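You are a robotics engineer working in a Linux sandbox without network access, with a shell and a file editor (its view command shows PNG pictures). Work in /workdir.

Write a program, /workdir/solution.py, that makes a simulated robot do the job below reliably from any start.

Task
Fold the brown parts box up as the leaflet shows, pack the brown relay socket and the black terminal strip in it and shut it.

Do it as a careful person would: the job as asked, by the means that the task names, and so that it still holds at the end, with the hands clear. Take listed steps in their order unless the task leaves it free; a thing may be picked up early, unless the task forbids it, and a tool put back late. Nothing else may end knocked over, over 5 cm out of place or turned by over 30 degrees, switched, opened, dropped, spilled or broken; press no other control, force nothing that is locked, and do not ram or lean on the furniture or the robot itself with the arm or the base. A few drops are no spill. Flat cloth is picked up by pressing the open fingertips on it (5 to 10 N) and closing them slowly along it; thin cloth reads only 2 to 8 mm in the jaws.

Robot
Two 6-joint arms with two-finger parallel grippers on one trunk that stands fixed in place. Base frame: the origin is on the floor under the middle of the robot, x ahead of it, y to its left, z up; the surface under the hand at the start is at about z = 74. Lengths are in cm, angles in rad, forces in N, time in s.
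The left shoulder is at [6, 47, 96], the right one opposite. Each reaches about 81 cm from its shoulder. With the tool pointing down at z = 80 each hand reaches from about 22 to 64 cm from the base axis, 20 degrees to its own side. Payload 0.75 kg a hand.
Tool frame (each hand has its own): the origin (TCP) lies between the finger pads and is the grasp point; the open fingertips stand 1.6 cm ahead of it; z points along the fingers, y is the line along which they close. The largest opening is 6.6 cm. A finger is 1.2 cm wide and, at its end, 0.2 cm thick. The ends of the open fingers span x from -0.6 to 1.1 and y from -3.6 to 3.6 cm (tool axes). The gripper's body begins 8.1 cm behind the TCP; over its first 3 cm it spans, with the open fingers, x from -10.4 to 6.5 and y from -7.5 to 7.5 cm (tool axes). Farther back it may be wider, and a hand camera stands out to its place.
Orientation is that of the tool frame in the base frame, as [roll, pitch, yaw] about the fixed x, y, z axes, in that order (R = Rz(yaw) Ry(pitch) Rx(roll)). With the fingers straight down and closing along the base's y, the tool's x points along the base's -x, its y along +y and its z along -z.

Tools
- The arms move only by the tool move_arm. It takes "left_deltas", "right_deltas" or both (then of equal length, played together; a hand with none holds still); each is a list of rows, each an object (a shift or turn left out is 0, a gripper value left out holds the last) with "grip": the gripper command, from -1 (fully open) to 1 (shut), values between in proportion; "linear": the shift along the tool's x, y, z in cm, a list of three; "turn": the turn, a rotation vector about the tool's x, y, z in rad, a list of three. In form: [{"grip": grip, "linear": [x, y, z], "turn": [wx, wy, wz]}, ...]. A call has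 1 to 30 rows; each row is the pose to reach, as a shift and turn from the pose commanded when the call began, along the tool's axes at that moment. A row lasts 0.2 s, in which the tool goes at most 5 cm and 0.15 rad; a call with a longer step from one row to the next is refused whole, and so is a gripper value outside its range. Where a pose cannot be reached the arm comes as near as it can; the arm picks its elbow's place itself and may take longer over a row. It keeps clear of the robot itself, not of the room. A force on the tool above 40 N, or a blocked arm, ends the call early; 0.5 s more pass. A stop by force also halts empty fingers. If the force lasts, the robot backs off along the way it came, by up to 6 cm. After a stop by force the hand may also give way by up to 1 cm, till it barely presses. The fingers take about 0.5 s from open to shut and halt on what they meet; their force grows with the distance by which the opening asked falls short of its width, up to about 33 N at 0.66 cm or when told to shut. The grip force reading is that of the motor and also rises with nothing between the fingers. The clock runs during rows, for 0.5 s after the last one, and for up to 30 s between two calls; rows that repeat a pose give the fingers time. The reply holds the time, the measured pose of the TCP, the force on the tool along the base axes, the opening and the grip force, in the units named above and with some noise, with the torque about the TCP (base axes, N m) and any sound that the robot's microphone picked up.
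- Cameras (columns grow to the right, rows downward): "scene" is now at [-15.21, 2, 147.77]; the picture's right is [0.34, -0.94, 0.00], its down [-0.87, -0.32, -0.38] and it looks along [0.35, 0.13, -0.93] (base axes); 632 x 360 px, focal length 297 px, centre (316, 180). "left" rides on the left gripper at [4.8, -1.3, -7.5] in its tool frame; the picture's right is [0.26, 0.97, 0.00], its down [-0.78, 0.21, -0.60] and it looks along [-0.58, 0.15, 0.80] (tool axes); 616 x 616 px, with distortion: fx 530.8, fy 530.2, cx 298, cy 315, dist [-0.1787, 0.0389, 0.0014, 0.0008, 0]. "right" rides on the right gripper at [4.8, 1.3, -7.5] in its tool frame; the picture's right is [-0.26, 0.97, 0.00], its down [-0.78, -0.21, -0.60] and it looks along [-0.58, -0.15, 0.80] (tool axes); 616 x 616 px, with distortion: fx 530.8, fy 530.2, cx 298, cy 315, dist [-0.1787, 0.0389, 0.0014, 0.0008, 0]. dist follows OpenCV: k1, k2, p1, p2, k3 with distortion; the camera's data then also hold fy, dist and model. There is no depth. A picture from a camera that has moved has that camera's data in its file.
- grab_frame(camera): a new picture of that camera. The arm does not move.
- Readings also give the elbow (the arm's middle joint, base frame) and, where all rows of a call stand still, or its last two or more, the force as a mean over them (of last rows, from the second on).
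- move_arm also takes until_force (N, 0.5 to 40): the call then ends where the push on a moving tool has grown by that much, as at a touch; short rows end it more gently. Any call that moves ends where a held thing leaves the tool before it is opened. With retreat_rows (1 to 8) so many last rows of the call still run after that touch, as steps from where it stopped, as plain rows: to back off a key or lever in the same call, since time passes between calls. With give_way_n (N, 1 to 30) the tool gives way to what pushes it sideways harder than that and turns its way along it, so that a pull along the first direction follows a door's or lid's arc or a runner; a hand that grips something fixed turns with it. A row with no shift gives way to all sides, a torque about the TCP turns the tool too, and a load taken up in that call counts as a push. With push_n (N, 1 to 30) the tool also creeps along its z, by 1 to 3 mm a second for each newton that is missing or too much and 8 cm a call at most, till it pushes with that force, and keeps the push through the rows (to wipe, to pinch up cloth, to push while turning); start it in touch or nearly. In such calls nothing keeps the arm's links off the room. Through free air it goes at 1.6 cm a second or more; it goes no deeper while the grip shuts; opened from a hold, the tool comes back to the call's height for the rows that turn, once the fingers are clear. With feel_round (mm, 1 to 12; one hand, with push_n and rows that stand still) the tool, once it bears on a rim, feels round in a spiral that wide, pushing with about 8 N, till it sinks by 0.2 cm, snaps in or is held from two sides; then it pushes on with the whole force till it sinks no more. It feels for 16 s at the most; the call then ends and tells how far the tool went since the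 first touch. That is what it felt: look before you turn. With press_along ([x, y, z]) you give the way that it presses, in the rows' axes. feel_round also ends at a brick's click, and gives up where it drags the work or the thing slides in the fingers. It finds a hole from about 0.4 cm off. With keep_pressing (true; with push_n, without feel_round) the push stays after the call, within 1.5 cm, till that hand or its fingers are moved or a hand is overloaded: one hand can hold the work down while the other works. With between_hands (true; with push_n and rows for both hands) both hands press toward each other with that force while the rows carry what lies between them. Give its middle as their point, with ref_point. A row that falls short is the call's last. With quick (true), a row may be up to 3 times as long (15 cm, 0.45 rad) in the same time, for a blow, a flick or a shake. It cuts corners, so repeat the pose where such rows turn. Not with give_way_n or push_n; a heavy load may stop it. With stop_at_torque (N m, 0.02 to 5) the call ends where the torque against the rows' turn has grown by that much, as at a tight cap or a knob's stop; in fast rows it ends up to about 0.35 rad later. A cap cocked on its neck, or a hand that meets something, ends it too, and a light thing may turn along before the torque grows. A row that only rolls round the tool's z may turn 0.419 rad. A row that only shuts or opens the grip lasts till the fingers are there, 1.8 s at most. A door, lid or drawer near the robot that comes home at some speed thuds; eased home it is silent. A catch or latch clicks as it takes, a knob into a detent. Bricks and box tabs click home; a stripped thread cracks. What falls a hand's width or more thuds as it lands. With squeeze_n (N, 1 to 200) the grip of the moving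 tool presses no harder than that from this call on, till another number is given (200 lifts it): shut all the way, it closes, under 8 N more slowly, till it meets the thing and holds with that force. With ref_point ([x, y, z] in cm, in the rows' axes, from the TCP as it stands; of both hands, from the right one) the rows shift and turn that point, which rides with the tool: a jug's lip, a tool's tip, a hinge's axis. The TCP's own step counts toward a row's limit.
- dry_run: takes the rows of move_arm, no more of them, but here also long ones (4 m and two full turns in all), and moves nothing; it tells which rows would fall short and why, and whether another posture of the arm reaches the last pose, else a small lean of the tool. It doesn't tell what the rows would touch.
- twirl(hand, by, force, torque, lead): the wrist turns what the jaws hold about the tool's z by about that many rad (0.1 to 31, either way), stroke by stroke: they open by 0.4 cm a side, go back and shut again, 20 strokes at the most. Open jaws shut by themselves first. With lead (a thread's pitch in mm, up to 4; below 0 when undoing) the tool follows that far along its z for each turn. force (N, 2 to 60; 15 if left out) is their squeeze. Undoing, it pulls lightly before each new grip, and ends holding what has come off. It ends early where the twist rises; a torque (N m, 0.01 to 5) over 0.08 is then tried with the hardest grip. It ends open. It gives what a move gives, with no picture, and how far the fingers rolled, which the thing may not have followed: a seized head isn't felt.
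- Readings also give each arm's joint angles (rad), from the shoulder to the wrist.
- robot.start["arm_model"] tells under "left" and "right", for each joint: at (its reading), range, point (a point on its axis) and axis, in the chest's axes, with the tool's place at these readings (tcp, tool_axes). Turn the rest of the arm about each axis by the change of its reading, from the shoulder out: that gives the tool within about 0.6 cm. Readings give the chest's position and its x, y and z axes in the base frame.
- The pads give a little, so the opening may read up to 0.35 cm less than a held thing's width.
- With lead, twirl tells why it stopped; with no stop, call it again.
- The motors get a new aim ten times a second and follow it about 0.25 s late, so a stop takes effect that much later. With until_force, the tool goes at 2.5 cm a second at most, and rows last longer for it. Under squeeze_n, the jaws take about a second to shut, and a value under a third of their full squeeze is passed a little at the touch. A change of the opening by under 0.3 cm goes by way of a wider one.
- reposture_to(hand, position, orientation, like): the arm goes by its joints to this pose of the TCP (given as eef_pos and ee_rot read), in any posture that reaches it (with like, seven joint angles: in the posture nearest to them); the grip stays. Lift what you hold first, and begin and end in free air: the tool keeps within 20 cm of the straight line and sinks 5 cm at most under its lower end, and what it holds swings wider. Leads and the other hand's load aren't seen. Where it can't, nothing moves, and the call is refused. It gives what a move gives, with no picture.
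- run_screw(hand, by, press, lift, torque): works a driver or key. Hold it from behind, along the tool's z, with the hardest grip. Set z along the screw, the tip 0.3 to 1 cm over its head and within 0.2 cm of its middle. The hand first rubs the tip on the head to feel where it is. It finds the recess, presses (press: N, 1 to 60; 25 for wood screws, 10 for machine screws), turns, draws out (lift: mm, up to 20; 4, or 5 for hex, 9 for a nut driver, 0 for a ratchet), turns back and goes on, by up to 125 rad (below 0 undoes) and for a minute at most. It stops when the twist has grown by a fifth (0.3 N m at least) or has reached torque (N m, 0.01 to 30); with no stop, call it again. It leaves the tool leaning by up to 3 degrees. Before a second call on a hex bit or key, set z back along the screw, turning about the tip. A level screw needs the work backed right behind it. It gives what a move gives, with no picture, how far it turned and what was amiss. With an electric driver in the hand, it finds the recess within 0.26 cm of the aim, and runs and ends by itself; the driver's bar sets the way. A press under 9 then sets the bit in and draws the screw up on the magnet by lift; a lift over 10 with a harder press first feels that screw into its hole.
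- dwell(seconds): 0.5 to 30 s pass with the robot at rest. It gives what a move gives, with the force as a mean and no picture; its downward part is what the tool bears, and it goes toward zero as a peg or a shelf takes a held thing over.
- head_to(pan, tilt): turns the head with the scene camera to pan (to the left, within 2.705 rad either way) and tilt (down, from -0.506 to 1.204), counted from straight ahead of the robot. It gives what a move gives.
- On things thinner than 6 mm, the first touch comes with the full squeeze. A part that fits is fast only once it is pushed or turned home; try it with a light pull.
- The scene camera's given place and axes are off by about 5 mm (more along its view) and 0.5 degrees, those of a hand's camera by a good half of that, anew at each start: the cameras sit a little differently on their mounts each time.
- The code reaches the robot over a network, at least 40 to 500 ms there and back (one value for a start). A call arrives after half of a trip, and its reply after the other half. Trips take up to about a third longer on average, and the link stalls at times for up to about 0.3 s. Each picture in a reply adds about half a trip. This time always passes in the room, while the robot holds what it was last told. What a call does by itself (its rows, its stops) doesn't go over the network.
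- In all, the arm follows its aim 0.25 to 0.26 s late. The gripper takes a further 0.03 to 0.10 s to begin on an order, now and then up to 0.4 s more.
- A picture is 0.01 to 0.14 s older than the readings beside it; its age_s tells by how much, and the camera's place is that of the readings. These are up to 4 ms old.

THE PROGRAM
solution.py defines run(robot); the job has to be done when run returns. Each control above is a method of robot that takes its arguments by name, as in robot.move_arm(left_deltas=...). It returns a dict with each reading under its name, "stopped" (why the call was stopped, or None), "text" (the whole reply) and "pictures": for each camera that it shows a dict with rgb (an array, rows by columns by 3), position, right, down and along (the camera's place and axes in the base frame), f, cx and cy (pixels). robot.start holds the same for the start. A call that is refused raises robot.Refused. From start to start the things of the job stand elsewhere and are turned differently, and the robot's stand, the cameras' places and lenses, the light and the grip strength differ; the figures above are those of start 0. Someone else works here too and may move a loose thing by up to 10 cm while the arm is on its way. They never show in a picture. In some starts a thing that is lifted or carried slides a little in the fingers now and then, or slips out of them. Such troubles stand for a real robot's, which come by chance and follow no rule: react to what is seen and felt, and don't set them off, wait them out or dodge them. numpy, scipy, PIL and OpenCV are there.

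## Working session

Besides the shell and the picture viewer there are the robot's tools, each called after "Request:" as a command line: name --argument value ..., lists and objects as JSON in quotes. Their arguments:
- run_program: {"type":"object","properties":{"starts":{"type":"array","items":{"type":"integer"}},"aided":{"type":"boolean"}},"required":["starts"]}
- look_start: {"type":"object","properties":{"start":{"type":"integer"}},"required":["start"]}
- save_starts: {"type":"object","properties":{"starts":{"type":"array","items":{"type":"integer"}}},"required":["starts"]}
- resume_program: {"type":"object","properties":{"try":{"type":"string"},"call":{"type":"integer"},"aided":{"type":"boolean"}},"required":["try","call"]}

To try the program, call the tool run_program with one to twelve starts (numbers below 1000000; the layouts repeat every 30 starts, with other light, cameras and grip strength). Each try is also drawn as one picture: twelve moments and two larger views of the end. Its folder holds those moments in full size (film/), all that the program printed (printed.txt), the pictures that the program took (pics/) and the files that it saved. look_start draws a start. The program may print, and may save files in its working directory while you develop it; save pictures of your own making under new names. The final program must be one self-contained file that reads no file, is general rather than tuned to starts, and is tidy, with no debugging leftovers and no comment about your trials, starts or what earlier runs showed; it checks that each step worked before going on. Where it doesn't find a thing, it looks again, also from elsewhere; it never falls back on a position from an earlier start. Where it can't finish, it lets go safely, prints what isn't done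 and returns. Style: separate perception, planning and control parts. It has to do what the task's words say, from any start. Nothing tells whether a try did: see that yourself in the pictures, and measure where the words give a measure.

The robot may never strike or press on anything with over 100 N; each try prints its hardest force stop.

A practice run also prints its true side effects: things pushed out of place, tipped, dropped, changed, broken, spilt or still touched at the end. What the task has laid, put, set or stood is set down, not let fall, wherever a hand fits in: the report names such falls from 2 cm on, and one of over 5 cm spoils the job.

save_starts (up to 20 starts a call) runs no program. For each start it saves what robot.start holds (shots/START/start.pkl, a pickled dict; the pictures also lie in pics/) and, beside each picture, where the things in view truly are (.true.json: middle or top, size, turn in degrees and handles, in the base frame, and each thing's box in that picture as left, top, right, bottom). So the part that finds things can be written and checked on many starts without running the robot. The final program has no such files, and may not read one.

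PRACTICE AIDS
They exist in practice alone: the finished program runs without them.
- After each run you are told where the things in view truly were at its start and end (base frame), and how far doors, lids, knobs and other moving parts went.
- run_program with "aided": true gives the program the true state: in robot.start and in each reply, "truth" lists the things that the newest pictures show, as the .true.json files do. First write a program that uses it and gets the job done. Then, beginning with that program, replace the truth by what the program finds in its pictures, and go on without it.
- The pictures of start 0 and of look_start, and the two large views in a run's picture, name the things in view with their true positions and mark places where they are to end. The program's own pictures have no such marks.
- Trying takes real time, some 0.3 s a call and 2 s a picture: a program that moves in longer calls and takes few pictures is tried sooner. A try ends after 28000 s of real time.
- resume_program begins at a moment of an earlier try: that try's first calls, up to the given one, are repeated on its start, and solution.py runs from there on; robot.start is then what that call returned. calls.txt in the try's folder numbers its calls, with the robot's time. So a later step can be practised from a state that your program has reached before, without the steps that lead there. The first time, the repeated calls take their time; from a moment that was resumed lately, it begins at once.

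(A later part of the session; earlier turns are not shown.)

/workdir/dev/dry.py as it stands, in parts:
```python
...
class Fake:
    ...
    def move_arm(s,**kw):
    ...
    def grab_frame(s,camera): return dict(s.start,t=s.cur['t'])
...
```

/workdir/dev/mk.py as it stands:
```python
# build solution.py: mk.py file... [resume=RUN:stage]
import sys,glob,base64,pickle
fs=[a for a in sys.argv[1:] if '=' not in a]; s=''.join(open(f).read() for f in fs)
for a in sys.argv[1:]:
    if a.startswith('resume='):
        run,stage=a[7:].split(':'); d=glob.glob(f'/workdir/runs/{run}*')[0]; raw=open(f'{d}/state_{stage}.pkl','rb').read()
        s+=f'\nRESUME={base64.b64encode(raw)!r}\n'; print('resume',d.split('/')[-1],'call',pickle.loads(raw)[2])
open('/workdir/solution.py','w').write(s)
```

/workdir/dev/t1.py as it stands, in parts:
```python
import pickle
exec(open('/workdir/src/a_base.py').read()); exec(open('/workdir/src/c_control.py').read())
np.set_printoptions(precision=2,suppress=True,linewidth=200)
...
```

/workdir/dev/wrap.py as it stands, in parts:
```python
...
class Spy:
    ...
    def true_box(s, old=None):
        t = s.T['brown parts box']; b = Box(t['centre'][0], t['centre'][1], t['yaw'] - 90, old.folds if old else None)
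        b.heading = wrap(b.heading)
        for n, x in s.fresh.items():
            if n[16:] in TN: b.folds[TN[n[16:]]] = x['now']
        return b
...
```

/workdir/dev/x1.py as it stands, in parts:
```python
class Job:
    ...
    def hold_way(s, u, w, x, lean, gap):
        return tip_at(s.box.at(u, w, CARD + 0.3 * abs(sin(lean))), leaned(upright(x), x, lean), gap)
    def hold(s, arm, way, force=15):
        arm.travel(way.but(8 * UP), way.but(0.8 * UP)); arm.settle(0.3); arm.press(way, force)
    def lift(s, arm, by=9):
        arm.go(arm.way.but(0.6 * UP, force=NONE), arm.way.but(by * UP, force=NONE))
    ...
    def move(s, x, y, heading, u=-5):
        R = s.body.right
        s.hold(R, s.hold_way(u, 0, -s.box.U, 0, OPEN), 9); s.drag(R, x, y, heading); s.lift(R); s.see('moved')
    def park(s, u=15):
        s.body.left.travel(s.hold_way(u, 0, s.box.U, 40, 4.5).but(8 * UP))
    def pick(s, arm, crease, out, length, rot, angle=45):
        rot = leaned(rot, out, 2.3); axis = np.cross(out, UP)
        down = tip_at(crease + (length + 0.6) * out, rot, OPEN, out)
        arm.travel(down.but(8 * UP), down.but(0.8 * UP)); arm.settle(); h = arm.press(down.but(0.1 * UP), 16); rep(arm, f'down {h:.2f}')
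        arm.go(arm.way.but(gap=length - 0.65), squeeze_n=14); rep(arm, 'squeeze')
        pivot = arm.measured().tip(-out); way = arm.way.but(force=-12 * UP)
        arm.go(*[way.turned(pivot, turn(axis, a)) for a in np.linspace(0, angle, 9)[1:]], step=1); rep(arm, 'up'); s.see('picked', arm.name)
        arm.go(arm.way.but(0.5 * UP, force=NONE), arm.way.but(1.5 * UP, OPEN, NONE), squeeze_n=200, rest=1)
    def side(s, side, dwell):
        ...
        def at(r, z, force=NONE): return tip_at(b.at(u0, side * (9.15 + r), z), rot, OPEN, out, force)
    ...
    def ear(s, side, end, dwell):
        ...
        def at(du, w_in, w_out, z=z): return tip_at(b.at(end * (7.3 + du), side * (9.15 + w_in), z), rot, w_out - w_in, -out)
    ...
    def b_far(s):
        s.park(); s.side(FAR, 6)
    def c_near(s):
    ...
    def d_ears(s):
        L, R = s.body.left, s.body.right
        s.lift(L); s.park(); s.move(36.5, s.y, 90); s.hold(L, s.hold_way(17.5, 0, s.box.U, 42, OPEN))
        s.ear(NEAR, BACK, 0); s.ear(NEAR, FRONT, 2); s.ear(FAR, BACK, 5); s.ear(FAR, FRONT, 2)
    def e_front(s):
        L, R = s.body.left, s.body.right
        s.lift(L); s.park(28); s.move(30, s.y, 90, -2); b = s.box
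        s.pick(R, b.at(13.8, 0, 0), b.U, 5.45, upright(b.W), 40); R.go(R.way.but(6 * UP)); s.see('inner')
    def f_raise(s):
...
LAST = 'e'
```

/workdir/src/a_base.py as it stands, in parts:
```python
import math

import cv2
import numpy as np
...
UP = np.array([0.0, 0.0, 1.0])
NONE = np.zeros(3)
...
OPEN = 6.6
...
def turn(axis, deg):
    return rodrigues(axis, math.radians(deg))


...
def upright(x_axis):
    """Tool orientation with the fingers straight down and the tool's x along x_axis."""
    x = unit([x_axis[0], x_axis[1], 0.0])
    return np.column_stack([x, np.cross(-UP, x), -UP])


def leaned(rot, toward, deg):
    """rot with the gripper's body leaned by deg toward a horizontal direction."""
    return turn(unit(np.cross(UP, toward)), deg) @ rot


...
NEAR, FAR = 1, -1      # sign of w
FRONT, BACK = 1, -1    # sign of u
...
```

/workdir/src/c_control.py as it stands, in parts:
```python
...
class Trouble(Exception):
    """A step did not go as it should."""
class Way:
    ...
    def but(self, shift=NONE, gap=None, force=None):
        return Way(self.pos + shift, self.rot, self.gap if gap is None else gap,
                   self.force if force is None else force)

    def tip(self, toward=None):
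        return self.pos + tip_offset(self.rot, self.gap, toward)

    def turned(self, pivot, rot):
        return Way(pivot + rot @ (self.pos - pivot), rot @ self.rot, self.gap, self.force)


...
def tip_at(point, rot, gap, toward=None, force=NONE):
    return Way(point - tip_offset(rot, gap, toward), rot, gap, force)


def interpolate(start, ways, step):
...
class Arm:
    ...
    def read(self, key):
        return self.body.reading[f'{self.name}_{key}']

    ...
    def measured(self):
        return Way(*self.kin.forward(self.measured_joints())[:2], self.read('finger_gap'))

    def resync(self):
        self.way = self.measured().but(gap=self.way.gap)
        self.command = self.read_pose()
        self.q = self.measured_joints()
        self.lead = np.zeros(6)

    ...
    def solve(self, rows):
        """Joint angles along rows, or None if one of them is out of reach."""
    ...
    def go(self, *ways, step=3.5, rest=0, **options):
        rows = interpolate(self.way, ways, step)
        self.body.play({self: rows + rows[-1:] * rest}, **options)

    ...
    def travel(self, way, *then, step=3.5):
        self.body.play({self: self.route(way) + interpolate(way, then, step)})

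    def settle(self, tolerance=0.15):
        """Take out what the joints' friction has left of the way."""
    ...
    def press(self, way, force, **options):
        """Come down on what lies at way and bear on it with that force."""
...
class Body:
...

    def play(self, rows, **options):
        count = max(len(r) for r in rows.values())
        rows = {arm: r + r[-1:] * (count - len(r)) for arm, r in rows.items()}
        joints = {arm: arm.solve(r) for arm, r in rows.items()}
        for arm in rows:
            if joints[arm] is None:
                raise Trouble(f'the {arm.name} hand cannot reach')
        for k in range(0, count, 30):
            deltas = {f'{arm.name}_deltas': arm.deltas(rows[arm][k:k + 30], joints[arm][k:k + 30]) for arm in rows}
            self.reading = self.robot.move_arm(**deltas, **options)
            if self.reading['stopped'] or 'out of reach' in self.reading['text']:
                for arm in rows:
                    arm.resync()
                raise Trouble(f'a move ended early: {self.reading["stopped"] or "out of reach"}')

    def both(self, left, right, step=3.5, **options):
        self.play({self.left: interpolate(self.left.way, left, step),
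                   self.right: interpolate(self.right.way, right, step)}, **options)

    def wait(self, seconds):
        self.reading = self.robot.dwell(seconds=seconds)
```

Request:
resume_program --try "016_start24" --call 7 --aided true

```text
start 24: the program ran to its end; ended at 163 s after 114 calls; force stops 0; side effects: none; picture: runs/018_start24/film.png
truly, at the start (base frame, cm): brown parts box middle [39.2, -4.7, 74.1], turned -178.0 degrees; brown relay socket middle [46.5, 21.1, 75.9], turned 173.0 degrees; brown parts box inside top [39.2, -4.9, 74.3], turned -178.0 degrees; black terminal strip middle [49.0, 31.2, 75.9], turned -112.0 degrees; brown parts box inner wall middle [38.6, 11.8, 74.1], turned to -0.0 degrees (shut 90.0, open 0.0); brown parts box wall top middle [38.7, 8.8, 74.1], turned to -0.0 degrees (shut 90.0, open 0.0); order board middle [47.7, 26.5, 74.5], turned 168.0 degrees; brown parts box front wall middle [38.9, 5.7, 74.1], turned to -0.0 degrees (shut 90.0, open 0.0); brown parts box right side middle [27.3, -5.1, 74.1], turned to -0.0 degrees (shut 90.0, open 0.0); brown parts box back wall middle [39.6, -15.1, 74.1], turned to -0.0 degrees (shut 90.0, open 0.0); brown parts box right front ear middle [27.0, 5.1, 74.1], turned to -0.0 degrees (shut 90.0, open 0.0); brown parts box right back ear middle [27.7, -15.4, 74.1], turned to 0.0 degrees (shut 90.0, open 0.0); brown parts box left front ear middle [50.8, 6.0, 74.1], turned to -0.0 degrees (shut 90.0, open 0.0); brown parts box left side middle [51.2, -4.3, 74.1], turned to -0.0 degrees (shut 90.0, open 0.0); brown parts box left back ear middle [51.5, -14.5, 74.1], turned to 0.0 degrees (shut 90.0, open 0.0); brown parts box lid middle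 [40.0, -25.0, 74.1], turned to 0.0 degrees (shut 90.0, open 0.0)
truly, at the end (base frame, cm): brown parts box middle [32.3, -17.3, 74.1], turned 175.0 degrees; brown relay socket middle [46.5, 21.1, 75.9], turned 173.0 degrees; brown parts box inside top [32.3, -17.5, 74.3], turned 175.0 degrees; black terminal strip middle [49.0, 31.2, 75.9], turned -112.0 degrees; brown parts box left side middle [44.1, -18.3, 74.2], turned to 0.0 degrees (shut 90.0, open 0.0); brown parts box left back ear middle [43.2, -28.5, 74.2], turned to 0.3 degrees (shut 90.0, open 0.0); brown parts box inner wall middle [33.7, -0.8, 74.2], turned to -0.1 degrees (shut 90.0, open 0.0); brown parts box wall top middle [33.4, -3.8, 74.2], turned to -0.1 degrees (shut 90.0, open 0.0); brown parts box front wall middle [33.2, -6.9, 74.2], turned to 0.1 degrees (shut 90.0, open 0.0); brown parts box back wall middle [31.4, -27.7, 74.2], turned to 0.0 degrees (shut 90.0, open 0.0); brown parts box left front ear middle [45.0, -8.1, 74.2], turned to 0.3 degrees (shut 90.0, open 0.0); brown parts box left lid wing middle [41.3, -38.8, 74.2], turned to 0.1 degrees (shut 90.0, open 0.0); brown parts box right front ear middle [21.3, -6.1, 74.2], turned to 0.4 degrees (shut 90.0, open 0.0); brown parts box lid middle [30.5, -37.6, 74.2], turned to -0.0 degrees (shut 90.0, open 0.0); brown parts box right side middle [20.4, -16.3, 74.2], turned to 0.2 degrees (shut 90.0, open 0.0); brown parts box right back ear middle [19.5, -26.5, 74.2], turned to 0.3 degrees (shut 90.0, open 0.0)
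truly, parts that move: brown parts box inner wall turns from 90 (shut) to 0 (open) degrees: -0 at the start, -0.1 to -0 on the way, -0.1 at the end; brown parts box wall top turns from 90 (shut) to 0 (open) degrees: -0 at the start, -0.1 to -0 on the way, -0.1 at the end; brown parts box front wall turns from 90 (shut) to 0 (open) degrees: -0 at the start, -0 to 0.4 on the way, 0.1 at the end; brown parts box right side turns from 90 (shut) to 0 (open) degrees: -0 at the start, -0 to 0.3 on the way, 0.2 at the end; brown parts box back wall turns from 90 (shut) to 0 (open) degrees: -0 at the start, -0 to 0.2 on the way, 0 at the end; brown parts box right front ear turns from 90 (shut) to 0 (open) degrees: -0 at the start, -0 to 0.5 on the way, 0.4 at the end; brown parts box right back ear turns from 90 (shut) to 0 (open) degrees: 0 at the start, 0 to 0.3 on the way, 0.3 at the end; brown parts box left front ear turns from 90 (shut) to 0 (open) degrees: -0 at the start, -0 to 0.5 on the way, 0.3 at the end
== b_far call 7 t0
[t 2.6 i-0.66 o-0.03 z 0.03 f12] [-2.2, -1.7, 22.1]
#2 t29 a0.01: (35.5,-17.3,88) 
[t 1.7 i-0.67 o-0.03 z 0.12 f12] [0.5, 0.3, 13.5]
#3 t30 a1: (35.5,-17.3,88) 
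[t 0.7 i-0.70 o-0.07 z 0.24 f12] [1.1, -1.2, 14.6]
#4 t31 a2: (35.5,-17.3,88) sF=2
[t-0.4 i-0.72 o-0.06 z 0.35 f12] [0.6, -0.1, 14.6]
#5 t32 a3: (35.5,-17.3,88) sF=4
[t-1.5 i-0.68 o-0.05 z 0.47 f12] [1.9, 0.8, 12.5]
#6 t33 a4: (35.5,-17.3,88) sF=5
[t-3.7 i-0.28 o-0.35 z 0.69 f5] [3.7, 0.0, 5.4]
#7 t34 a6: (35.2,-17.3,88) sF=7
 1.5 [t 2.4 i-0.79 o 0.27 z 0.05 f0][t 2.6 i-0.67 o-0.02 z 0.03 f12][t-8.4 i-0.11 o-0.49 z 1.13 f10] -> 12 d-0.4 -0.6
sq22 1 [t 1.4 i-0.54 o 0.53 z 0.14 f2][t 1.6 i-0.33 o 0.13 z 0.15 f20][t-9.1 i 0.10 o-0.65 z 1.11 f0] -> 0 d-0.3 -0.3
sq22 2 [t 2.6 i-0.83 o 0.20 z 0.01 f0][t 2.6 i-0.63 o 0.06 z 0.01 f18][t-8.5 i-0.09 o-0.49 z 1.11 f16] -> 11 d-0.3 -0.7
gap6 1 [t 1.5 i-0.05 o 0.42 z 0.15 f1][t 2.0 i-0.05 o-0.04 z 0.11 f12][t-9.1 i 0.20 o-0.52 z 1.10 f0] -> 0 d-0.1 -0.2
gap6 2 [t 2.6 i-0.42 o 0.05 z 0.02 f0][t 2.8 i-0.38 o 0.00 z 0.01 f12][t-7.9 i 0.01 o-0.71 z 1.00 f0] -> 0 d-0.2 -0.2
push3 1 [t 1.8 i-0.77 o 0.28 z 0.10 f0][t 2.0 i-0.73 o 0.02 z 0.12 f13][t-8.4 i-0.48 o-1.09 z 1.05 f0] -> 0 d0.1 0.2
push3 2 [t 2.6 i-0.65 o 0.40 z 0.02 f0][t 2.7 i-0.27 o 0.17 z 0.03 f12][t-8.0 i-0.19 o-0.73 z 1.04 f0] -> 0 d-0.3 -0.4
19/20 1 [t 1.4 i-0.53 o 0.54 z 0.17 f0][t 1.8 i-0.40 o 0.04 z 0.11 f19][t-9.0 i-0.14 o-0.94 z 1.09 f0] -> 0 d-0.0 -0.1
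19/20 2 [t 2.6 i-0.83 o 0.23 z 0.03 f0][t 2.6 i-0.54 o 0.12 z 0.04 f17][t-8.1 i 0.08 o-0.69 z 1.05 f0] -> 0 d-0.5 -0.7
lean 1 [t 1.4 i-0.69 o 0.37 z 0.45 f0][t 1.7 i-0.63 o-0.08 z 0.41 f13][t-9.6 i-0.21 o-0.97 z 1.39 f0] -> 0 d0.1 0.0
lean 2 [t 2.6 i-0.92 o 0.14 z 0.30 f0][t 2.6 i-0.68 o-0.02 z 0.30 f12][t-8.6 i-0.05 o-0.75 z 1.34 f0] -> 0 d0.0 -0.2
== c_near call 121 t163
```

```bash
cd /workdir && cat > dev/x3.py <<'EOF'

def trial(s, side, tilt, force=16, squeeze=14, clear=0.4, u0=-3, keep=12, steps=(3, 5, 7, 9, 11), gaps=None, push=None, tag=''):
    arm = s.body.right; b = s.box; out = side * b.W; length = 5.53; crease = b.at(u0, side * 9.15, 0)
    rot = leaned(upright(-b.U), out, tilt); axis = np.cross(out, UP)
    down = tip_at(crease + (length + clear) * out, rot, OPEN, out)
    arm.go(down.but(2.5 * UP), down.but(0.8 * UP)); arm.settle(); h = arm.press(down.but(0.1 * UP), force)
    def state():
        m = arm.measured(); a, c = m.tip(-out), m.tip(out)
        return f'[i{(a-crease)@out:.2f} o{(c-crease)@out-length:.2f} z{c[2]-74:.2f} f{arm.read("finger_force"):.0f} F{arm.read("wrist_force")[2]:.0f}]'
    o = ''
    arm.go(arm.way.but(gap=gaps[0] if gaps else length - 0.65), squeeze_n=squeeze); o += state()
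    pivot = arm.measured().tip(-out); way = arm.way.but(force=-keep * UP)
    for i, a in enumerate(steps):
        arm.go(way.turned(pivot, turn(axis, a)).but(gap=gaps[i + 1] if gaps else None)); o += state()
    r = s.body.robot.grab_frame(camera='right'); s.box = s.body.robot.true_box(s.box)
    print(f'{tag} {o} -> {s.box.folds["side", side]:.0f} d{(s.box.origin - b.origin) @ out:.1f}')
    arm.go(arm.way.but(0.5 * UP, force=NONE), arm.way.but(1.2 * UP, force=NONE), arm.way.but(1.7 * UP, OPEN, NONE), squeeze_n=200, rest=1)
    s.body.robot.grab_frame(camera='right'); s.box = s.body.robot.true_box(s.box)
def bench(s):
    s.park(); R = s.body.right; b = s.box
    R.travel(tip_at(b.at(-3, -12, 6), upright(-b.U), OPEN))
    for k in range(2):
        trial(s, FAR, 2, keep=22, squeeze=11, tag='22/11')
        trial(s, FAR, 2, keep=22, squeeze=20, tag='22/20')
        trial(s, FAR, 2, keep=16, squeeze=200, gaps=[5.9, 5.7, 5.55, 5.4, 5.25, 5.1], tag='pos16')
        trial(s, FAR, 2, keep=22, squeeze=200, gaps=[5.9, 5.7, 5.55, 5.4, 5.25, 5.1], steps=[4, 11], tag='pos22')
Job.b_far = bench; LAST = 'b'
EOF
python3 dev/mk.py src/a_base.py src/c_control.py dev/wrap.py dev/x1.py dev/x3.py resume=016:b_far
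```

```text
resume 016_start24 call 7
```

Request:
resume_program --try "016_start24" --call 7 --aided true

```text
start 24: the program ran to its end; ended at 134 s after 98 calls; force stops 0; side effects: none; picture: runs/019_start24/film.png
truly, at the start (base frame, cm): brown parts box middle [39.2, -4.7, 74.1], turned -178.0 degrees; brown relay socket middle [46.5, 21.1, 75.9], turned 173.0 degrees; brown parts box inside top [39.2, -4.9, 74.3], turned -178.0 degrees; black terminal strip middle [49.0, 31.2, 75.9], turned -112.0 degrees; brown parts box inner wall middle [38.6, 11.8, 74.1], turned to -0.0 degrees (shut 90.0, open 0.0); brown parts box wall top middle [38.7, 8.8, 74.1], turned to -0.0 degrees (shut 90.0, open 0.0); order board middle [47.7, 26.5, 74.5], turned 168.0 degrees; brown parts box front wall middle [38.9, 5.7, 74.1], turned to -0.0 degrees (shut 90.0, open 0.0); brown parts box right side middle [27.3, -5.1, 74.1], turned to -0.0 degrees (shut 90.0, open 0.0); brown parts box back wall middle [39.6, -15.1, 74.1], turned to -0.0 degrees (shut 90.0, open 0.0); brown parts box right front ear middle [27.0, 5.1, 74.1], turned to -0.0 degrees (shut 90.0, open 0.0); brown parts box right back ear middle [27.7, -15.4, 74.1], turned to 0.0 degrees (shut 90.0, open 0.0); brown parts box left front ear middle [50.8, 6.0, 74.1], turned to -0.0 degrees (shut 90.0, open 0.0); brown parts box left side middle [51.2, -4.3, 74.1], turned to -0.0 degrees (shut 90.0, open 0.0); brown parts box left back ear middle [51.5, -14.5, 74.1], turned to 0.0 degrees (shut 90.0, open 0.0); brown parts box lid middle [40.0, -25.0, 74.1], turned to 0.0 degrees (shut 90.0, open 0.0)
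truly, at the end (base frame, cm): brown parts box middle [31.0, -17.5, 74.1], turned 174.0 degrees; brown relay socket middle [46.5, 21.1, 75.9], turned 173.0 degrees; brown parts box inside top [31.0, -17.7, 74.3], turned 174.0 degrees; black terminal strip middle [49.0, 31.2, 75.9], turned -112.0 degrees; brown parts box left side middle [42.9, -18.7, 74.2], turned to 0.0 degrees (shut 90.0, open 0.0); brown parts box left back ear middle [41.8, -28.9, 74.2], turned to 0.4 degrees (shut 90.0, open 0.0); brown parts box inner wall middle [32.7, -1.1, 74.2], turned to -0.1 degrees (shut 90.0, open 0.0); brown parts box wall top middle [32.4, -4.1, 74.2], turned to -0.1 degrees (shut 90.0, open 0.0); brown parts box front wall middle [32.1, -7.2, 74.2], turned to 0.1 degrees (shut 90.0, open 0.0); brown parts box left front ear middle [43.9, -8.5, 74.2], turned to 0.5 degrees (shut 90.0, open 0.0); brown parts box back wall middle [30.0, -27.9, 74.1], turned to -0.0 degrees (shut 90.0, open 0.0); brown parts box left lid wing middle [39.7, -39.2, 74.2], turned to 0.0 degrees (shut 90.0, open 0.0); brown parts box right front ear middle [20.2, -6.1, 74.2], turned to 0.4 degrees (shut 90.0, open 0.0); brown parts box lid middle [29.0, -37.8, 74.1], turned to 0.0 degrees (shut 90.0, open 0.0); brown parts box right side middle [19.1, -16.3, 74.2], turned to 0.2 degrees (shut 90.0, open 0.0); brown parts box right back ear middle [18.1, -26.5, 74.2], turned to 0.3 degrees (shut 90.0, open 0.0)
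truly, parts that move: brown parts box inner wall turns from 90 (shut) to 0 (open) degrees: -0 at the start, -0.1 to -0 on the way, -0.1 at the end; brown parts box wall top turns from 90 (shut) to 0 (open) degrees: -0 at the start, -0.1 to -0 on the way, -0.1 at the end; brown parts box front wall turns from 90 (shut) to 0 (open) degrees: -0 at the start, -0 to 0.5 on the way, 0.1 at the end; brown parts box right side turns from 90 (shut) to 0 (open) degrees: -0 at the start, -0 to 0.3 on the way, 0.2 at the end; brown parts box back wall turns from 90 (shut) to 0 (open) degrees: -0 at the start, -0 to 0.3 on the way, -0 at the end; brown parts box right front ear turns from 90 (shut) to 0 (open) degrees: -0 at the start, -0 to 0.5 on the way, 0.4 at the end; brown parts box right back ear turns from 90 (shut) to 0 (open) degrees: 0 at the start, 0 to 0.5 on the way, 0.3 at the end; brown parts box left front ear turns from 90 (shut) to 0 (open) degrees: -0 at the start, -0 to 0.5 on the way, 0.5 at the end
== b_far call 7 t0
22/11 [i-0.65 o0.04 z0.03 f9 F25][i-0.68 o0.03 z0.32 f10 F18][i-0.67 o0.03 z0.53 f9 F20][i-0.71 o-0.01 z0.78 f9 F20][i-0.71 o-0.07 z0.97 f10 F22][i-0.70 o-0.11 z1.22 f9 F20] -> 13 d0.0
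22/20 [i-0.47 o0.09 z0.05 f18 F24][i-0.49 o0.08 z0.37 f18 F17][i-0.49 o0.08 z0.57 f18 F18][i-0.52 o0.04 z0.80 f17 F18][i-0.19 o-0.42 z0.93 f16 F15][i-0.18 o-0.43 z1.09 f16 F16] -> 11 d-0.3
pos16 [i-0.64 o0.15 z0.03 f13 F22][i-0.50 o0.07 z0.38 f14 F12][i-0.45 o0.03 z0.57 f10 F13][i-0.26 o-0.15 z0.78 f8 F10][i-0.21 o-0.19 z0.95 f10 F11][i-0.12 o-0.42 z1.12 f7 F10] -> 11 d-0.3
pos22 [i-0.68 o0.09 z0.01 f12 F21][i-0.60 o-0.00 z0.48 f15 F17][i-0.68 o-0.19 z1.22 f13 F17] -> 12 d-0.0
22/11 [i-0.67 o0.02 z0.04 f10 F24][i-0.68 o-0.02 z0.39 f10 F18][i-0.68 o-0.03 z0.56 f9 F18][i-0.70 o-0.06 z0.79 f9 F18][i-0.71 o-0.11 z1.01 f8 F17][i-0.71 o-0.19 z1.21 f9 F17] -> 12 d0.1
22/20 [i-0.74 o-0.04 z0.03 f19 F23][i-0.15 o-0.34 z0.41 f12 F14][i-0.15 o-0.34 z0.55 f12 F16][i-0.16 o-0.39 z0.74 f12 F16][i-0.14 o-0.39 z0.88 f12 F16][i-0.17 o-0.45 z1.07 f11 F17] -> 11 d-0.3
pos16 [i-0.85 o-0.05 z0.03 f15 F25][i-0.65 o-0.09 z0.34 f11 F12][i-0.53 o-0.22 z0.56 f9 F12][i-0.42 o-0.30 z0.77 f8 F10][i-0.31 o-0.44 z0.93 f5 F11][i-0.33 o-0.48 z1.11 f9 F10] -> 11 d-0.3
pos22 [i-0.65 o0.01 z0.04 f9 F23][i-0.67 o-0.03 z0.46 f15 F19][i-0.50 o-0.20 z1.17 f11 F16] -> 12 d0.0
== c_near call 105 t134
```

```bash
cd /workdir
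python3 - <<'EOF'
import re
s=open('/workdir/dev/x1.py').read()
s=s.replace("rot = leaned(rot, out, 2.3); axis","rot = leaned(rot, out, 2.1); axis").replace("(length + 0.6) * out","(length + 0.4) * out").replace("squeeze_n=14","squeeze_n=12").replace("force=-12 * UP)","force=-22 * UP)")
s=s.replace("arm.go(*[way.turned(pivot, turn(axis, a)) for a in np.linspace(0, angle, 9)[1:]], step=1)","arm.go(way, *[way.turned(pivot, turn(axis, a)) for a in np.linspace(3, angle, 8)], step=1)")
s=s.replace("arm.go(arm.way.but(0.5 * UP, force=NONE), arm.way.but(1.5 * UP, OPEN, NONE), squeeze_n=200, rest=1)","arm.go(arm.way.but(0.5 * UP, force=NONE), arm.way.but(1.0 * UP, force=NONE), arm.way.but(1.5 * UP, OPEN, NONE), squeeze_n=200, rest=1)")
s=s.replace("""        s.lift(L); s.park(); s.move(36.5, s.y, 90); s.hold(L, s.hold_way(17.5, 0, s.box.U, 42, OPEN))
        s.ear(NEAR, BACK, 0); s.ear(NEAR, FRONT, 2); s.ear(FAR, BACK, 5); s.ear(FAR, FRONT, 2)
""","""        s.lift(L); s.hold(L, s.hold_way(17.5, 0, s.box.U, 42, OPEN))
        s.ear(NEAR, BACK, 0); s.ear(NEAR, FRONT, 2)
    def d_far(s):
        L, R = s.body.left, s.body.right
        s.lift(L); s.park(); s.move(35, s.y, 90, -2); s.hold(L, s.hold_way(17.5, 0, s.box.U, 42, OPEN))
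        s.ear(FAR, BACK, 5); s.ear(FAR, FRONT, 2)
""").replace("s.side(FAR, 6)","s.side(FAR, 15)")
open('/workdir/dev/x1.py','w').write(s)
EOF
python3 dev/mk.py src/a_base.py src/c_control.py dev/wrap.py dev/x1.py resume=016:b_far; python3 dev/dry.py 24
```

```text
resume 016_start24 call 7
== a_place call 0 t0
== b_far call 7 t14
!! 16 side<b_far r~leaf:finger=1.5
== c_near call 26 t55
== d_ears call 51 t105
== d_far call 69 t130
!! 52 travel<hold r~d405:d405=0.6
== e_front call 94 t166
== f_raise call 109 t187
dry ok t 187.2 calls 77
```

Request:
resume_program --try "016_start24" --call 7 --aided true

```text
start 24: the program crashed; ended at 92 s after 39 calls; force stops 0; side effects: none; picture: runs/020_start24/film.png
truly, at the start (base frame, cm): brown parts box middle [39.2, -4.7, 74.1], turned -178.0 degrees; brown relay socket middle [46.5, 21.1, 75.9], turned 173.0 degrees; brown parts box inside top [39.2, -4.9, 74.3], turned -178.0 degrees; black terminal strip middle [49.0, 31.2, 75.9], turned -112.0 degrees; brown parts box inner wall middle [38.6, 11.8, 74.1], turned to -0.0 degrees (shut 90.0, open 0.0); brown parts box wall top middle [38.7, 8.8, 74.1], turned to -0.0 degrees (shut 90.0, open 0.0); order board middle [47.7, 26.5, 74.5], turned 168.0 degrees; brown parts box front wall middle [38.9, 5.7, 74.1], turned to -0.0 degrees (shut 90.0, open 0.0); brown parts box right side middle [27.3, -5.1, 74.1], turned to -0.0 degrees (shut 90.0, open 0.0); brown parts box back wall middle [39.6, -15.1, 74.1], turned to -0.0 degrees (shut 90.0, open 0.0); brown parts box right front ear middle [27.0, 5.1, 74.1], turned to -0.0 degrees (shut 90.0, open 0.0); brown parts box right back ear middle [27.7, -15.4, 74.1], turned to 0.0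 degrees (shut 90.0, open 0.0); brown parts box left front ear middle [50.8, 6.0, 74.1], turned to -0.0 degrees (shut 90.0, open 0.0); brown parts box left side middle [51.2, -4.3, 74.1], turned to -0.0 degrees (shut 90.0, open 0.0); brown parts box left back ear middle [51.5, -14.5, 74.1], turned to 0.0 degrees (shut 90.0, open 0.0); brown parts box lid middle [40.0, -25.0, 74.1], turned to 0.0 degrees (shut 90.0, open 0.0)
truly, at the end (base frame, cm): brown parts box middle [40.8, -18.4, 74.1], turned 176.0 degrees; brown relay socket middle [46.5, 21.1, 75.9], turned 173.0 degrees; brown parts box inside top [40.8, -18.5, 74.3], turned 176.0 degrees; black terminal strip middle [49.0, 31.2, 75.9], turned -112.0 degrees; brown parts box right side middle [29.0, -17.6, 75.1], turned to 19.0 degrees (shut 90.0, open 0.0); brown parts box right back ear middle [28.4, -27.8, 75.1], turned to 0.2 degrees (shut 90.0, open 0.0); brown parts box inner wall middle [41.9, -1.8, 74.2], turned to -0.0 degrees (shut 90.0, open 0.0); brown parts box wall top middle [41.7, -4.9, 74.2], turned to -0.1 degrees (shut 90.0, open 0.0); brown parts box back wall middle [40.1, -28.8, 74.2], turned to 0.3 degrees (shut 90.0, open 0.0); brown parts box right front ear middle [29.7, -7.3, 75.1], turned to 0.1 degrees (shut 90.0, open 0.0); brown parts box front wall middle [41.5, -8.0, 74.2], turned to 0.3 degrees (shut 90.0, open 0.0); brown parts box right lid wing middle [28.6, -38.3, 74.2], turned to 0.1 degrees (shut 90.0, open 0.0); brown parts box left front ear middle [51.0, -8.8, 76.9], turned to -0.7 degrees (shut 90.0, open 0.0); brown parts box lid middle [39.4, -38.6, 74.2], turned to -0.4 degrees (shut 90.0, open 0.0); brown parts box left side middle [50.2, -19.0, 76.9],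 turned to 82.9 degrees (shut 90.0, open 0.0); brown parts box left back ear middle [49.6, -29.2, 76.9], turned to -0.6 degrees (shut 90.0, open 0.0)
truly, parts that move: brown parts box inner wall turns from 90 (shut) to 0 (open) degrees: -0 at the start, -0 to -0 on the way, -0 at the end; brown parts box wall top turns from 90 (shut) to 0 (open) degrees: -0 at the start, -0.1 to -0 on the way, -0.1 at the end; brown parts box front wall turns from 90 (shut) to 0 (open) degrees: -0 at the start, -0 to 0.3 on the way, 0.3 at the end; brown parts box right side turns from 90 (shut) to 0 (open) degrees: -0 at the start, -0 to 47.1 on the way, 19 at the end; brown parts box back wall turns from 90 (shut) to 0 (open) degrees: -0 at the start, -0 to 0.3 on the way, 0.3 at the end; brown parts box right front ear turns from 90 (shut) to 0 (open) degrees: -0 at the start, -0 to 0.1 on the way, 0.1 at the end; brown parts box right back ear turns from 90 (shut) to 0 (open) degrees: 0 at the start, 0 to 0.3 on the way, 0.2 at the end; brown parts box left front ear turns from 90 (shut) to 0 (open) degrees: -0 at the start, -13.6 to 0.3 on the way, -0.7 at the end
== b_far call 7 t0
  down -0.04 r e[-0.26 -0.13 -0.04] r[-0.   0.5 -0.1] F[-2.1, -1.7, 24.5] g6.51
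  squeeze r e[-0.21 -0.13 -0.04] r[-0.1  0.5 -0.1] F[0.6, -1.4, 24.0] g6.26
  up r e[-0.56 -0.05 -0.55] r[ 1.4  1.9 -1.3] F[-0.4, -0.8, 26.1] g5.07
#2 t30 picked: (35.7,-17.1,86) sF=11
#3 t36 again: (35.7,-17.2,86) sF=11
  flat r e[-0.08  0.01  0.28] r[ 0.3 -0.2  1. ] F[4.1, -2.7, 8.2] g6.57
#4 t49 flat: (35.6,-17.4,86) sF=138 eFf=-5 eFb=-5
#5 t67 side: (35.6,-17.4,86) sF=84
== c_near call 31 t67
  drag r e[0.06 0.12 0.03] r[ 0.2 -0.1  0.7] F[-2.3, -1.6, 12.7] g6.54
#6 t77 moved: (40.3,-18.4,86) sF=83
  down 0.04 r e[-0.15 -0.07  0.04] r[-0.1  0.3 -0.1] F[-5.2, -3.2, 21.9] g6.5
  squeeze r e[ 0.14 -0.06  0.01] r[-0.1 -0.1  0. ] F[-3.2, -2.4, 18.5] g5.9
  up r e[ 0.19  0.05 -0.11] r[-0.5 -1.9  0.9] F[-7.0, -3.7, 31.0] g5.55
#7 t91 picked: (40.3,-18.3,86) sN=47 sF=83
  >>[46] stopped in row 4 (right hand): the held thing left the tool; the commanded pose is now the measured one
Traceback (most recent call last):
  File "solution.py", line 571, in run
    getattr(JOB, k)()
    ~~~~~~~~~~~~~~~^^
  File "solution.py", line 523, in c_near
    s.lift(s.body.left); s.park(); s.move(40, s.y, 90); s.side(NEAR, 15)
                                                        ~~~~~~^^^^^^^^^^
  File "solution.py", line 486, in side
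    s.pick(R, b.at(u0, side * 9.15, 0), out, 5.53, upright(-b.U))
    ~~~~~~^^^^^^^^^^^^^^^^^^^^^^^^^^^^^^^^^^^^^^^^^^^^^^^^^^^^^^^
  File "solution.py", line 483, in pick
    arm.go(arm.way.but(0.5 * UP, force=NONE), arm.way.but(1.0 * UP, force=NONE), arm.way.but(1.5 * UP, OPEN, NONE), squeeze_n=200, rest=1)
    ~~~~~~^^^^^^^^^^^^^^^^^^^^^^^^^^^^^^^^^^^^^^^^^^^^^^^^^^^^^^^^^^^^^^^^^^^^^^^^^^^^^^^^^^^^^^^^^^^^^^^^^^^^^^^^^^^^^^^^^^^^^^^^^^^^^^^^
  File "solution.py", line 316, in go
    self.body.play({self: rows + rows[-1:] * rest}, **options)
    ~~~~~~~~~~~~~~^^^^^^^^^^^^^^^^^^^^^^^^^^^^^^^^^^^^^^^^^^^^
  File "solution.py", line 372, in play
    raise Trouble(f'a move ended early: {self.reading["stopped"] or "out of reach"}')
<run_path>.Trouble: a move ended early: stopped in row 4 (right hand): the held thing left the tool; the commanded pose is now the measured one
```

```bash
cd /workdir && python3 - <<'EOF'
s=open('/workdir/src/c_control.py').read()
old=s[s.index("    def play(self, rows, **options):"):s.index("    def both(")]
new='''    def play(self, rows, **options):
        count = max(len(r) for r in rows.values())
        rows = {arm: r + r[-1:] * (count - len(r)) for arm, r in rows.items()}
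        joints = {arm: arm.solve(r) for arm, r in rows.items()}
        for arm in rows:
            if joints[arm] is None:
                raise Trouble(f'the {arm.name} hand cannot reach')
        for k in range(0, count, 30):
            deltas = {f'{arm.name}_deltas': arm.deltas(rows[arm][k:k + 30], joints[arm][k:k + 30]) for arm in rows}
            self.reading = self.robot.move_arm(**deltas, **options)
            stopped = self.reading['stopped']
            if stopped or 'out of reach' in self.reading['text']:
                for arm in rows:
                    arm.resync()
                if stopped and 'left the tool' in stopped:
                    done = min(count - 1, k + int(re.search(r'row (\\d+)', self.reading['text']).group(1)))
                    return self.play({arm: interpolate(arm.way, r[done:], 3.8) for arm, r in rows.items()}, **options)
                raise Trouble(f'a move ended early: {stopped or "out of reach"}')

'''
s=s.replace(old,new); open('/workdir/src/c_control.py','w').write(s)
s=open('/workdir/src/a_base.py').read().replace("import math\n","import math\nimport re\n",1); open('/workdir/src/a_base.py','w').write(s)
s=open('/workdir/dev/x1.py').read()
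s=s.replace("rot, angle=45)","rot, angle=36)").replace("upright(b.W), 40)","upright(b.W), 36)").replace("s.lift(L); s.park(); s.move(35, s.y, 90, -2)","s.lift(L); s.park(24); s.move(35, s.y, 90, -2)")
open('/workdir/dev/x1.py','w').write(s)
EOF
python3 dev/mk.py src/a_base.py src/c_control.py dev/wrap.py dev/x1.py resume=020:c_near; python3 dev/dry.py 24; cat runs/020_start24/calls.txt | sed -n '1,3p;29,33p'
```

```text
resume 020_start24 call 31
== a_place call 0 t0
== b_far call 7 t14
!! 16 side<b_far r~leaf:finger=1.5
== c_near call 26 t54
== d_ears call 51 t104
== d_far call 69 t128
== e_front call 94 t166
== f_raise call 109 t186
dry ok t 186.4 calls 77
1 1.3 s head_to
2 4.4 s move_arm
3 8.2 s move_arm
29 65.0 s dwell
30 66.8 s move_arm
31 66.9 s grab_frame
32 68.6 s move_arm
33 70.0 s move_arm
```

Request:
resume_program --try "020_start24" --call 31 --aided true

```text
start 24: the program ran to its end; ended at 224 s after 96 calls; force stops 0; side effects: none; picture: runs/021_start24/film.png
truly, at the start (base frame, cm): brown parts box middle [39.2, -4.7, 74.1], turned -178.0 degrees; brown relay socket middle [46.5, 21.1, 75.9], turned 173.0 degrees; brown parts box inside top [39.2, -4.9, 74.3], turned -178.0 degrees; black terminal strip middle [49.0, 31.2, 75.9], turned -112.0 degrees; brown parts box inner wall middle [38.6, 11.8, 74.1], turned to -0.0 degrees (shut 90.0, open 0.0); brown parts box wall top middle [38.7, 8.8, 74.1], turned to -0.0 degrees (shut 90.0, open 0.0); order board middle [47.7, 26.5, 74.5], turned 168.0 degrees; brown parts box front wall middle [38.9, 5.7, 74.1], turned to -0.0 degrees (shut 90.0, open 0.0); brown parts box right side middle [27.3, -5.1, 74.1], turned to -0.0 degrees (shut 90.0, open 0.0);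 brown parts box back wall middle [39.6, -15.1, 74.1], turned to -0.0 degrees (shut 90.0, open 0.0); brown parts box right front ear middle [27.0, 5.1, 74.1], turned to -0.0 degrees (shut 90.0, open 0.0); brown parts box right back ear middle [27.7, -15.4, 74.1], turned to 0.0 degrees (shut 90.0, open 0.0); brown parts box left front ear middle [50.8, 6.0, 74.1], turned to -0.0 degrees (shut 90.0, open 0.0); brown parts box left side middle [51.2, -4.3, 74.1], turned to -0.0 degrees (shut 90.0, open 0.0); brown parts box left back ear middle [51.5, -14.5, 74.1], turned to 0.0 degrees (shut 90.0, open 0.0); brown parts box lid middle [40.0, -25.0, 74.1], turned to 0.0 degrees (shut 90.0, open 0.0)
truly, at the end (base frame, cm): brown parts box middle [30.4, -19.6, 74.2], turned 175.0 degrees; brown relay socket middle [46.5, 21.1, 75.9], turned 173.0 degrees; brown parts box inside top [30.4, -19.7, 74.3], turned 175.0 degrees; black terminal strip middle [49.0, 31.2, 75.9], turned -112.0 degrees; brown parts box inner wall middle [31.9, -3.1, 74.5], turned to 5.0 degrees (shut 90.0, open 0.0); brown parts box wall top middle [31.6, -6.1, 74.2], turned to 2.4 degrees (shut 90.0, open 0.0); brown parts box front wall middle [31.3, -9.2, 74.2], turned to -1.1 degrees (shut 90.0, open 0.0); brown parts box left front ear middle [40.7, -10.2, 77.0], turned to 1.1 degrees (shut 90.0, open 0.0); brown parts box right front ear middle [21.8, -8.5, 77.0], turned to -1.1 degrees (shut 90.0, open 0.0); brown parts box left side middle [39.9, -20.4, 76.9], turned to 83.4 degrees (shut 90.0, open 0.0); brown parts box right side middle [21.0, -18.7, 76.9], turned to 82.6 degrees (shut 90.0, open 0.0); order board middle [47.7, 26.5, 74.5], turned 168.0 degrees; brown parts box back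 wall middle [29.6, -29.9, 74.2], turned to 0.2 degrees (shut 90.0, open 0.0); brown parts box left back ear middle [39.1, -30.6, 76.9], turned to -1.1 degrees (shut 90.0, open 0.0); brown parts box right back ear middle [20.0, -29.0, 76.9], turned to -1.1 degrees (shut 90.0, open 0.0); brown parts box lid middle [28.7, -39.8, 74.1], turned to 0.1 degrees (shut 90.0, open 0.0)
truly, parts that move: brown parts box inner wall turns from 90 (shut) to 0 (open) degrees: -0 at the start, -0 to 21.3 on the way, 5 at the end; brown parts box wall top turns from 90 (shut) to 0 (open) degrees: -0 at the start, -0.3 to 18 on the way, 2.4 at the end; brown parts box front wall turns from 90 (shut) to 0 (open) degrees: -0 at the start, -1.5 to 0.4 on the way, -1.1 at the end; brown parts box right side turns from 90 (shut) to 0 (open) degrees: -0 at the start, -0 to 140.8 on the way, 82.6 at the end; brown parts box back wall turns from 90 (shut) to 0 (open) degrees: -0 at the start, -0.1 to 0.3 on the way, 0.2 at the end; brown parts box right front ear turns from 90 (shut) to 0 (open) degrees: -0 at the start, -12.6 to 0.1 on the way, -1.1 at the end; brown parts box right back ear turns from 90 (shut) to 0 (open) degrees: 0 at the start, -12.6 to 0.3 on the way, -1.1 at the end; brown parts box left front ear turns from 90 (shut) to 0 (open) degrees: -0 at the start, -12.4 to 1.1 on the way, 1.1 at the end
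== c_near call 31 t0
  drag r e[0.03 0.16 0.02] r[ 0.1 -0.   0.7] F[-1.7, -1.8, 13.1] g6.54
#6 t76 moved: (40.3,-18.3,87) sF=83
  down 0.02 r e[-0.14 -0.08  0.02] r[-0.1  0.3 -0.3] F[-5.2, -5.0, 24.1] g6.53
  squeeze r e[ 0.16 -0.08  0.01] r[ 0.   0.  -0.4] F[-2.1, -2.5, 21.2] g5.98
  up r e[ 0.18 -0.03 -0.1 ] r[-0.5 -1.   0.4] F[-7.8, -4.3, 29.7] g5.67
#7 t89 picked: (40.3,-18.3,87) sN=39 sF=83
#8 t95 again: (40.7,-18.3,87) sN=14 sF=83
  flat r e[-0.01  0.34  0.23] r[ 0.7  0.2 -0.2] F[-8.8, -0.6, 11.3] g6.62
#9 t107 flat: (40.9,-18.4,87) sN=139 eNf=-7 eNb=-7 sF=83
#10 t124 side: (40.9,-18.4,88) sN=84 sF=83
== d_ears call 61 t124
  round r e[-0.15 -0.    0.11] r[-0.   0.4 -0.2] F[-3.2, -3.9, 2.6] g5.68
#11 t137 round: (41.9,-18.3,90) sN=121 sF=83
  pinch r e[ 0.07 -0.03  0.06] r[0.3 0.1 0. ] F[-3.4, -4.0, 0.7] g0.0
#12 t139 pinch: (41.9,-18.3,90) sN=94 sF=83
#13 t140 ear: (42.4,-18.2,92) sN=84 sF=83
  round r e[-0.34  0.25  0.22] r[0.5 0.  0.5] F[1.7, 3.8, -1.0] g5.65
#14 t146 round: (42.6,-18.2,92) sN=130 sF=83
  pinch r e[-0.14  0.25  0.05] r[ 0.4 -0.3  0.5] F[2.6, 3.8, -1.5] g0.0
#15 t148 pinch: (42.6,-18.2,92) sN=102 sF=83
#16 t152 ear: (43.0,-18.2,93) sN=84 sF=83
== d_far call 81 t152
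  drag r e[-0.03  0.01  0.05] r[ 0.3  0.1 -0.1] F[2.7, 2.9, 6.0] g6.63
#17 t163 moved: (35.2,-18.9,96) sN=83 sF=82
  round r e[ 0.26 -0.12  0.14] r[ 0.4 -0.1 -0.1] F[-3.3, -4.5, 1.9] g5.68
#18 t174 round: (34.6,-19.4,93) sN=83 sF=125
  pinch r e[0.16 0.1  0.05] r[ 0.2  0.1 -0.1] F[-1.2, -1.2, 1.1] g0.0
#19 t176 pinch: (34.6,-19.4,93) sN=83 sF=97
#20 t183 ear: (33.8,-19.7,91) sN=83 sF=84
  round r e[0.16 0.23 0.18] r[ 0.6 -0.3 -0.1] F[5.1, 5.3, -0.6] g5.69
#21 t189 round: (31.7,-20.2,85) sN=83 sF=116
  pinch r e[ 0.07  0.09 -0.08] r[ 0.3 -0.1  0.2] F[5.9, 3.6, -2.0] g0.01
#22 t191 pinch: (31.7,-20.2,85) sN=83 sF=90
#23 t195 ear: (31.5,-20.2,84) sN=83 sF=84
== e_front call 109 t195
  drag r e[ 0.2  -0.43  0.07] r[ 0.1  0.1 -1. ] F[1.6, -2.6, 16.7] g6.58
#24 t205 moved: (30.6,-19.0,85) sN=83 sF=84
  down 0.10 r e[-0.12 -0.05  0.1 ] r[-0.4  0.4 -0.2] F[-4.8, -7.9, 26.8] g6.5
  squeeze r e[-0.12  0.11  0.07] r[-0.2  0.6 -0.2] F[-2.0, -1.3, 28.4] g6.14
  up r e[-0.2  -0.01  0.04] r[-0.4 -0.9  1.6] F[1.9, 5.8, 16.4] g5.62
#25 t220 picked: (30.6,-18.9,85) to=18 in=21 sN=83 sF=84
  >>[124] stopped in row 2 (right hand): the held thing left the tool; the commanded pose is now the measured one
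#26 t224 inner: (30.4,-19.6,85) to=2 in=5 sN=83 sF=83
== f_raise call 127 t224
```

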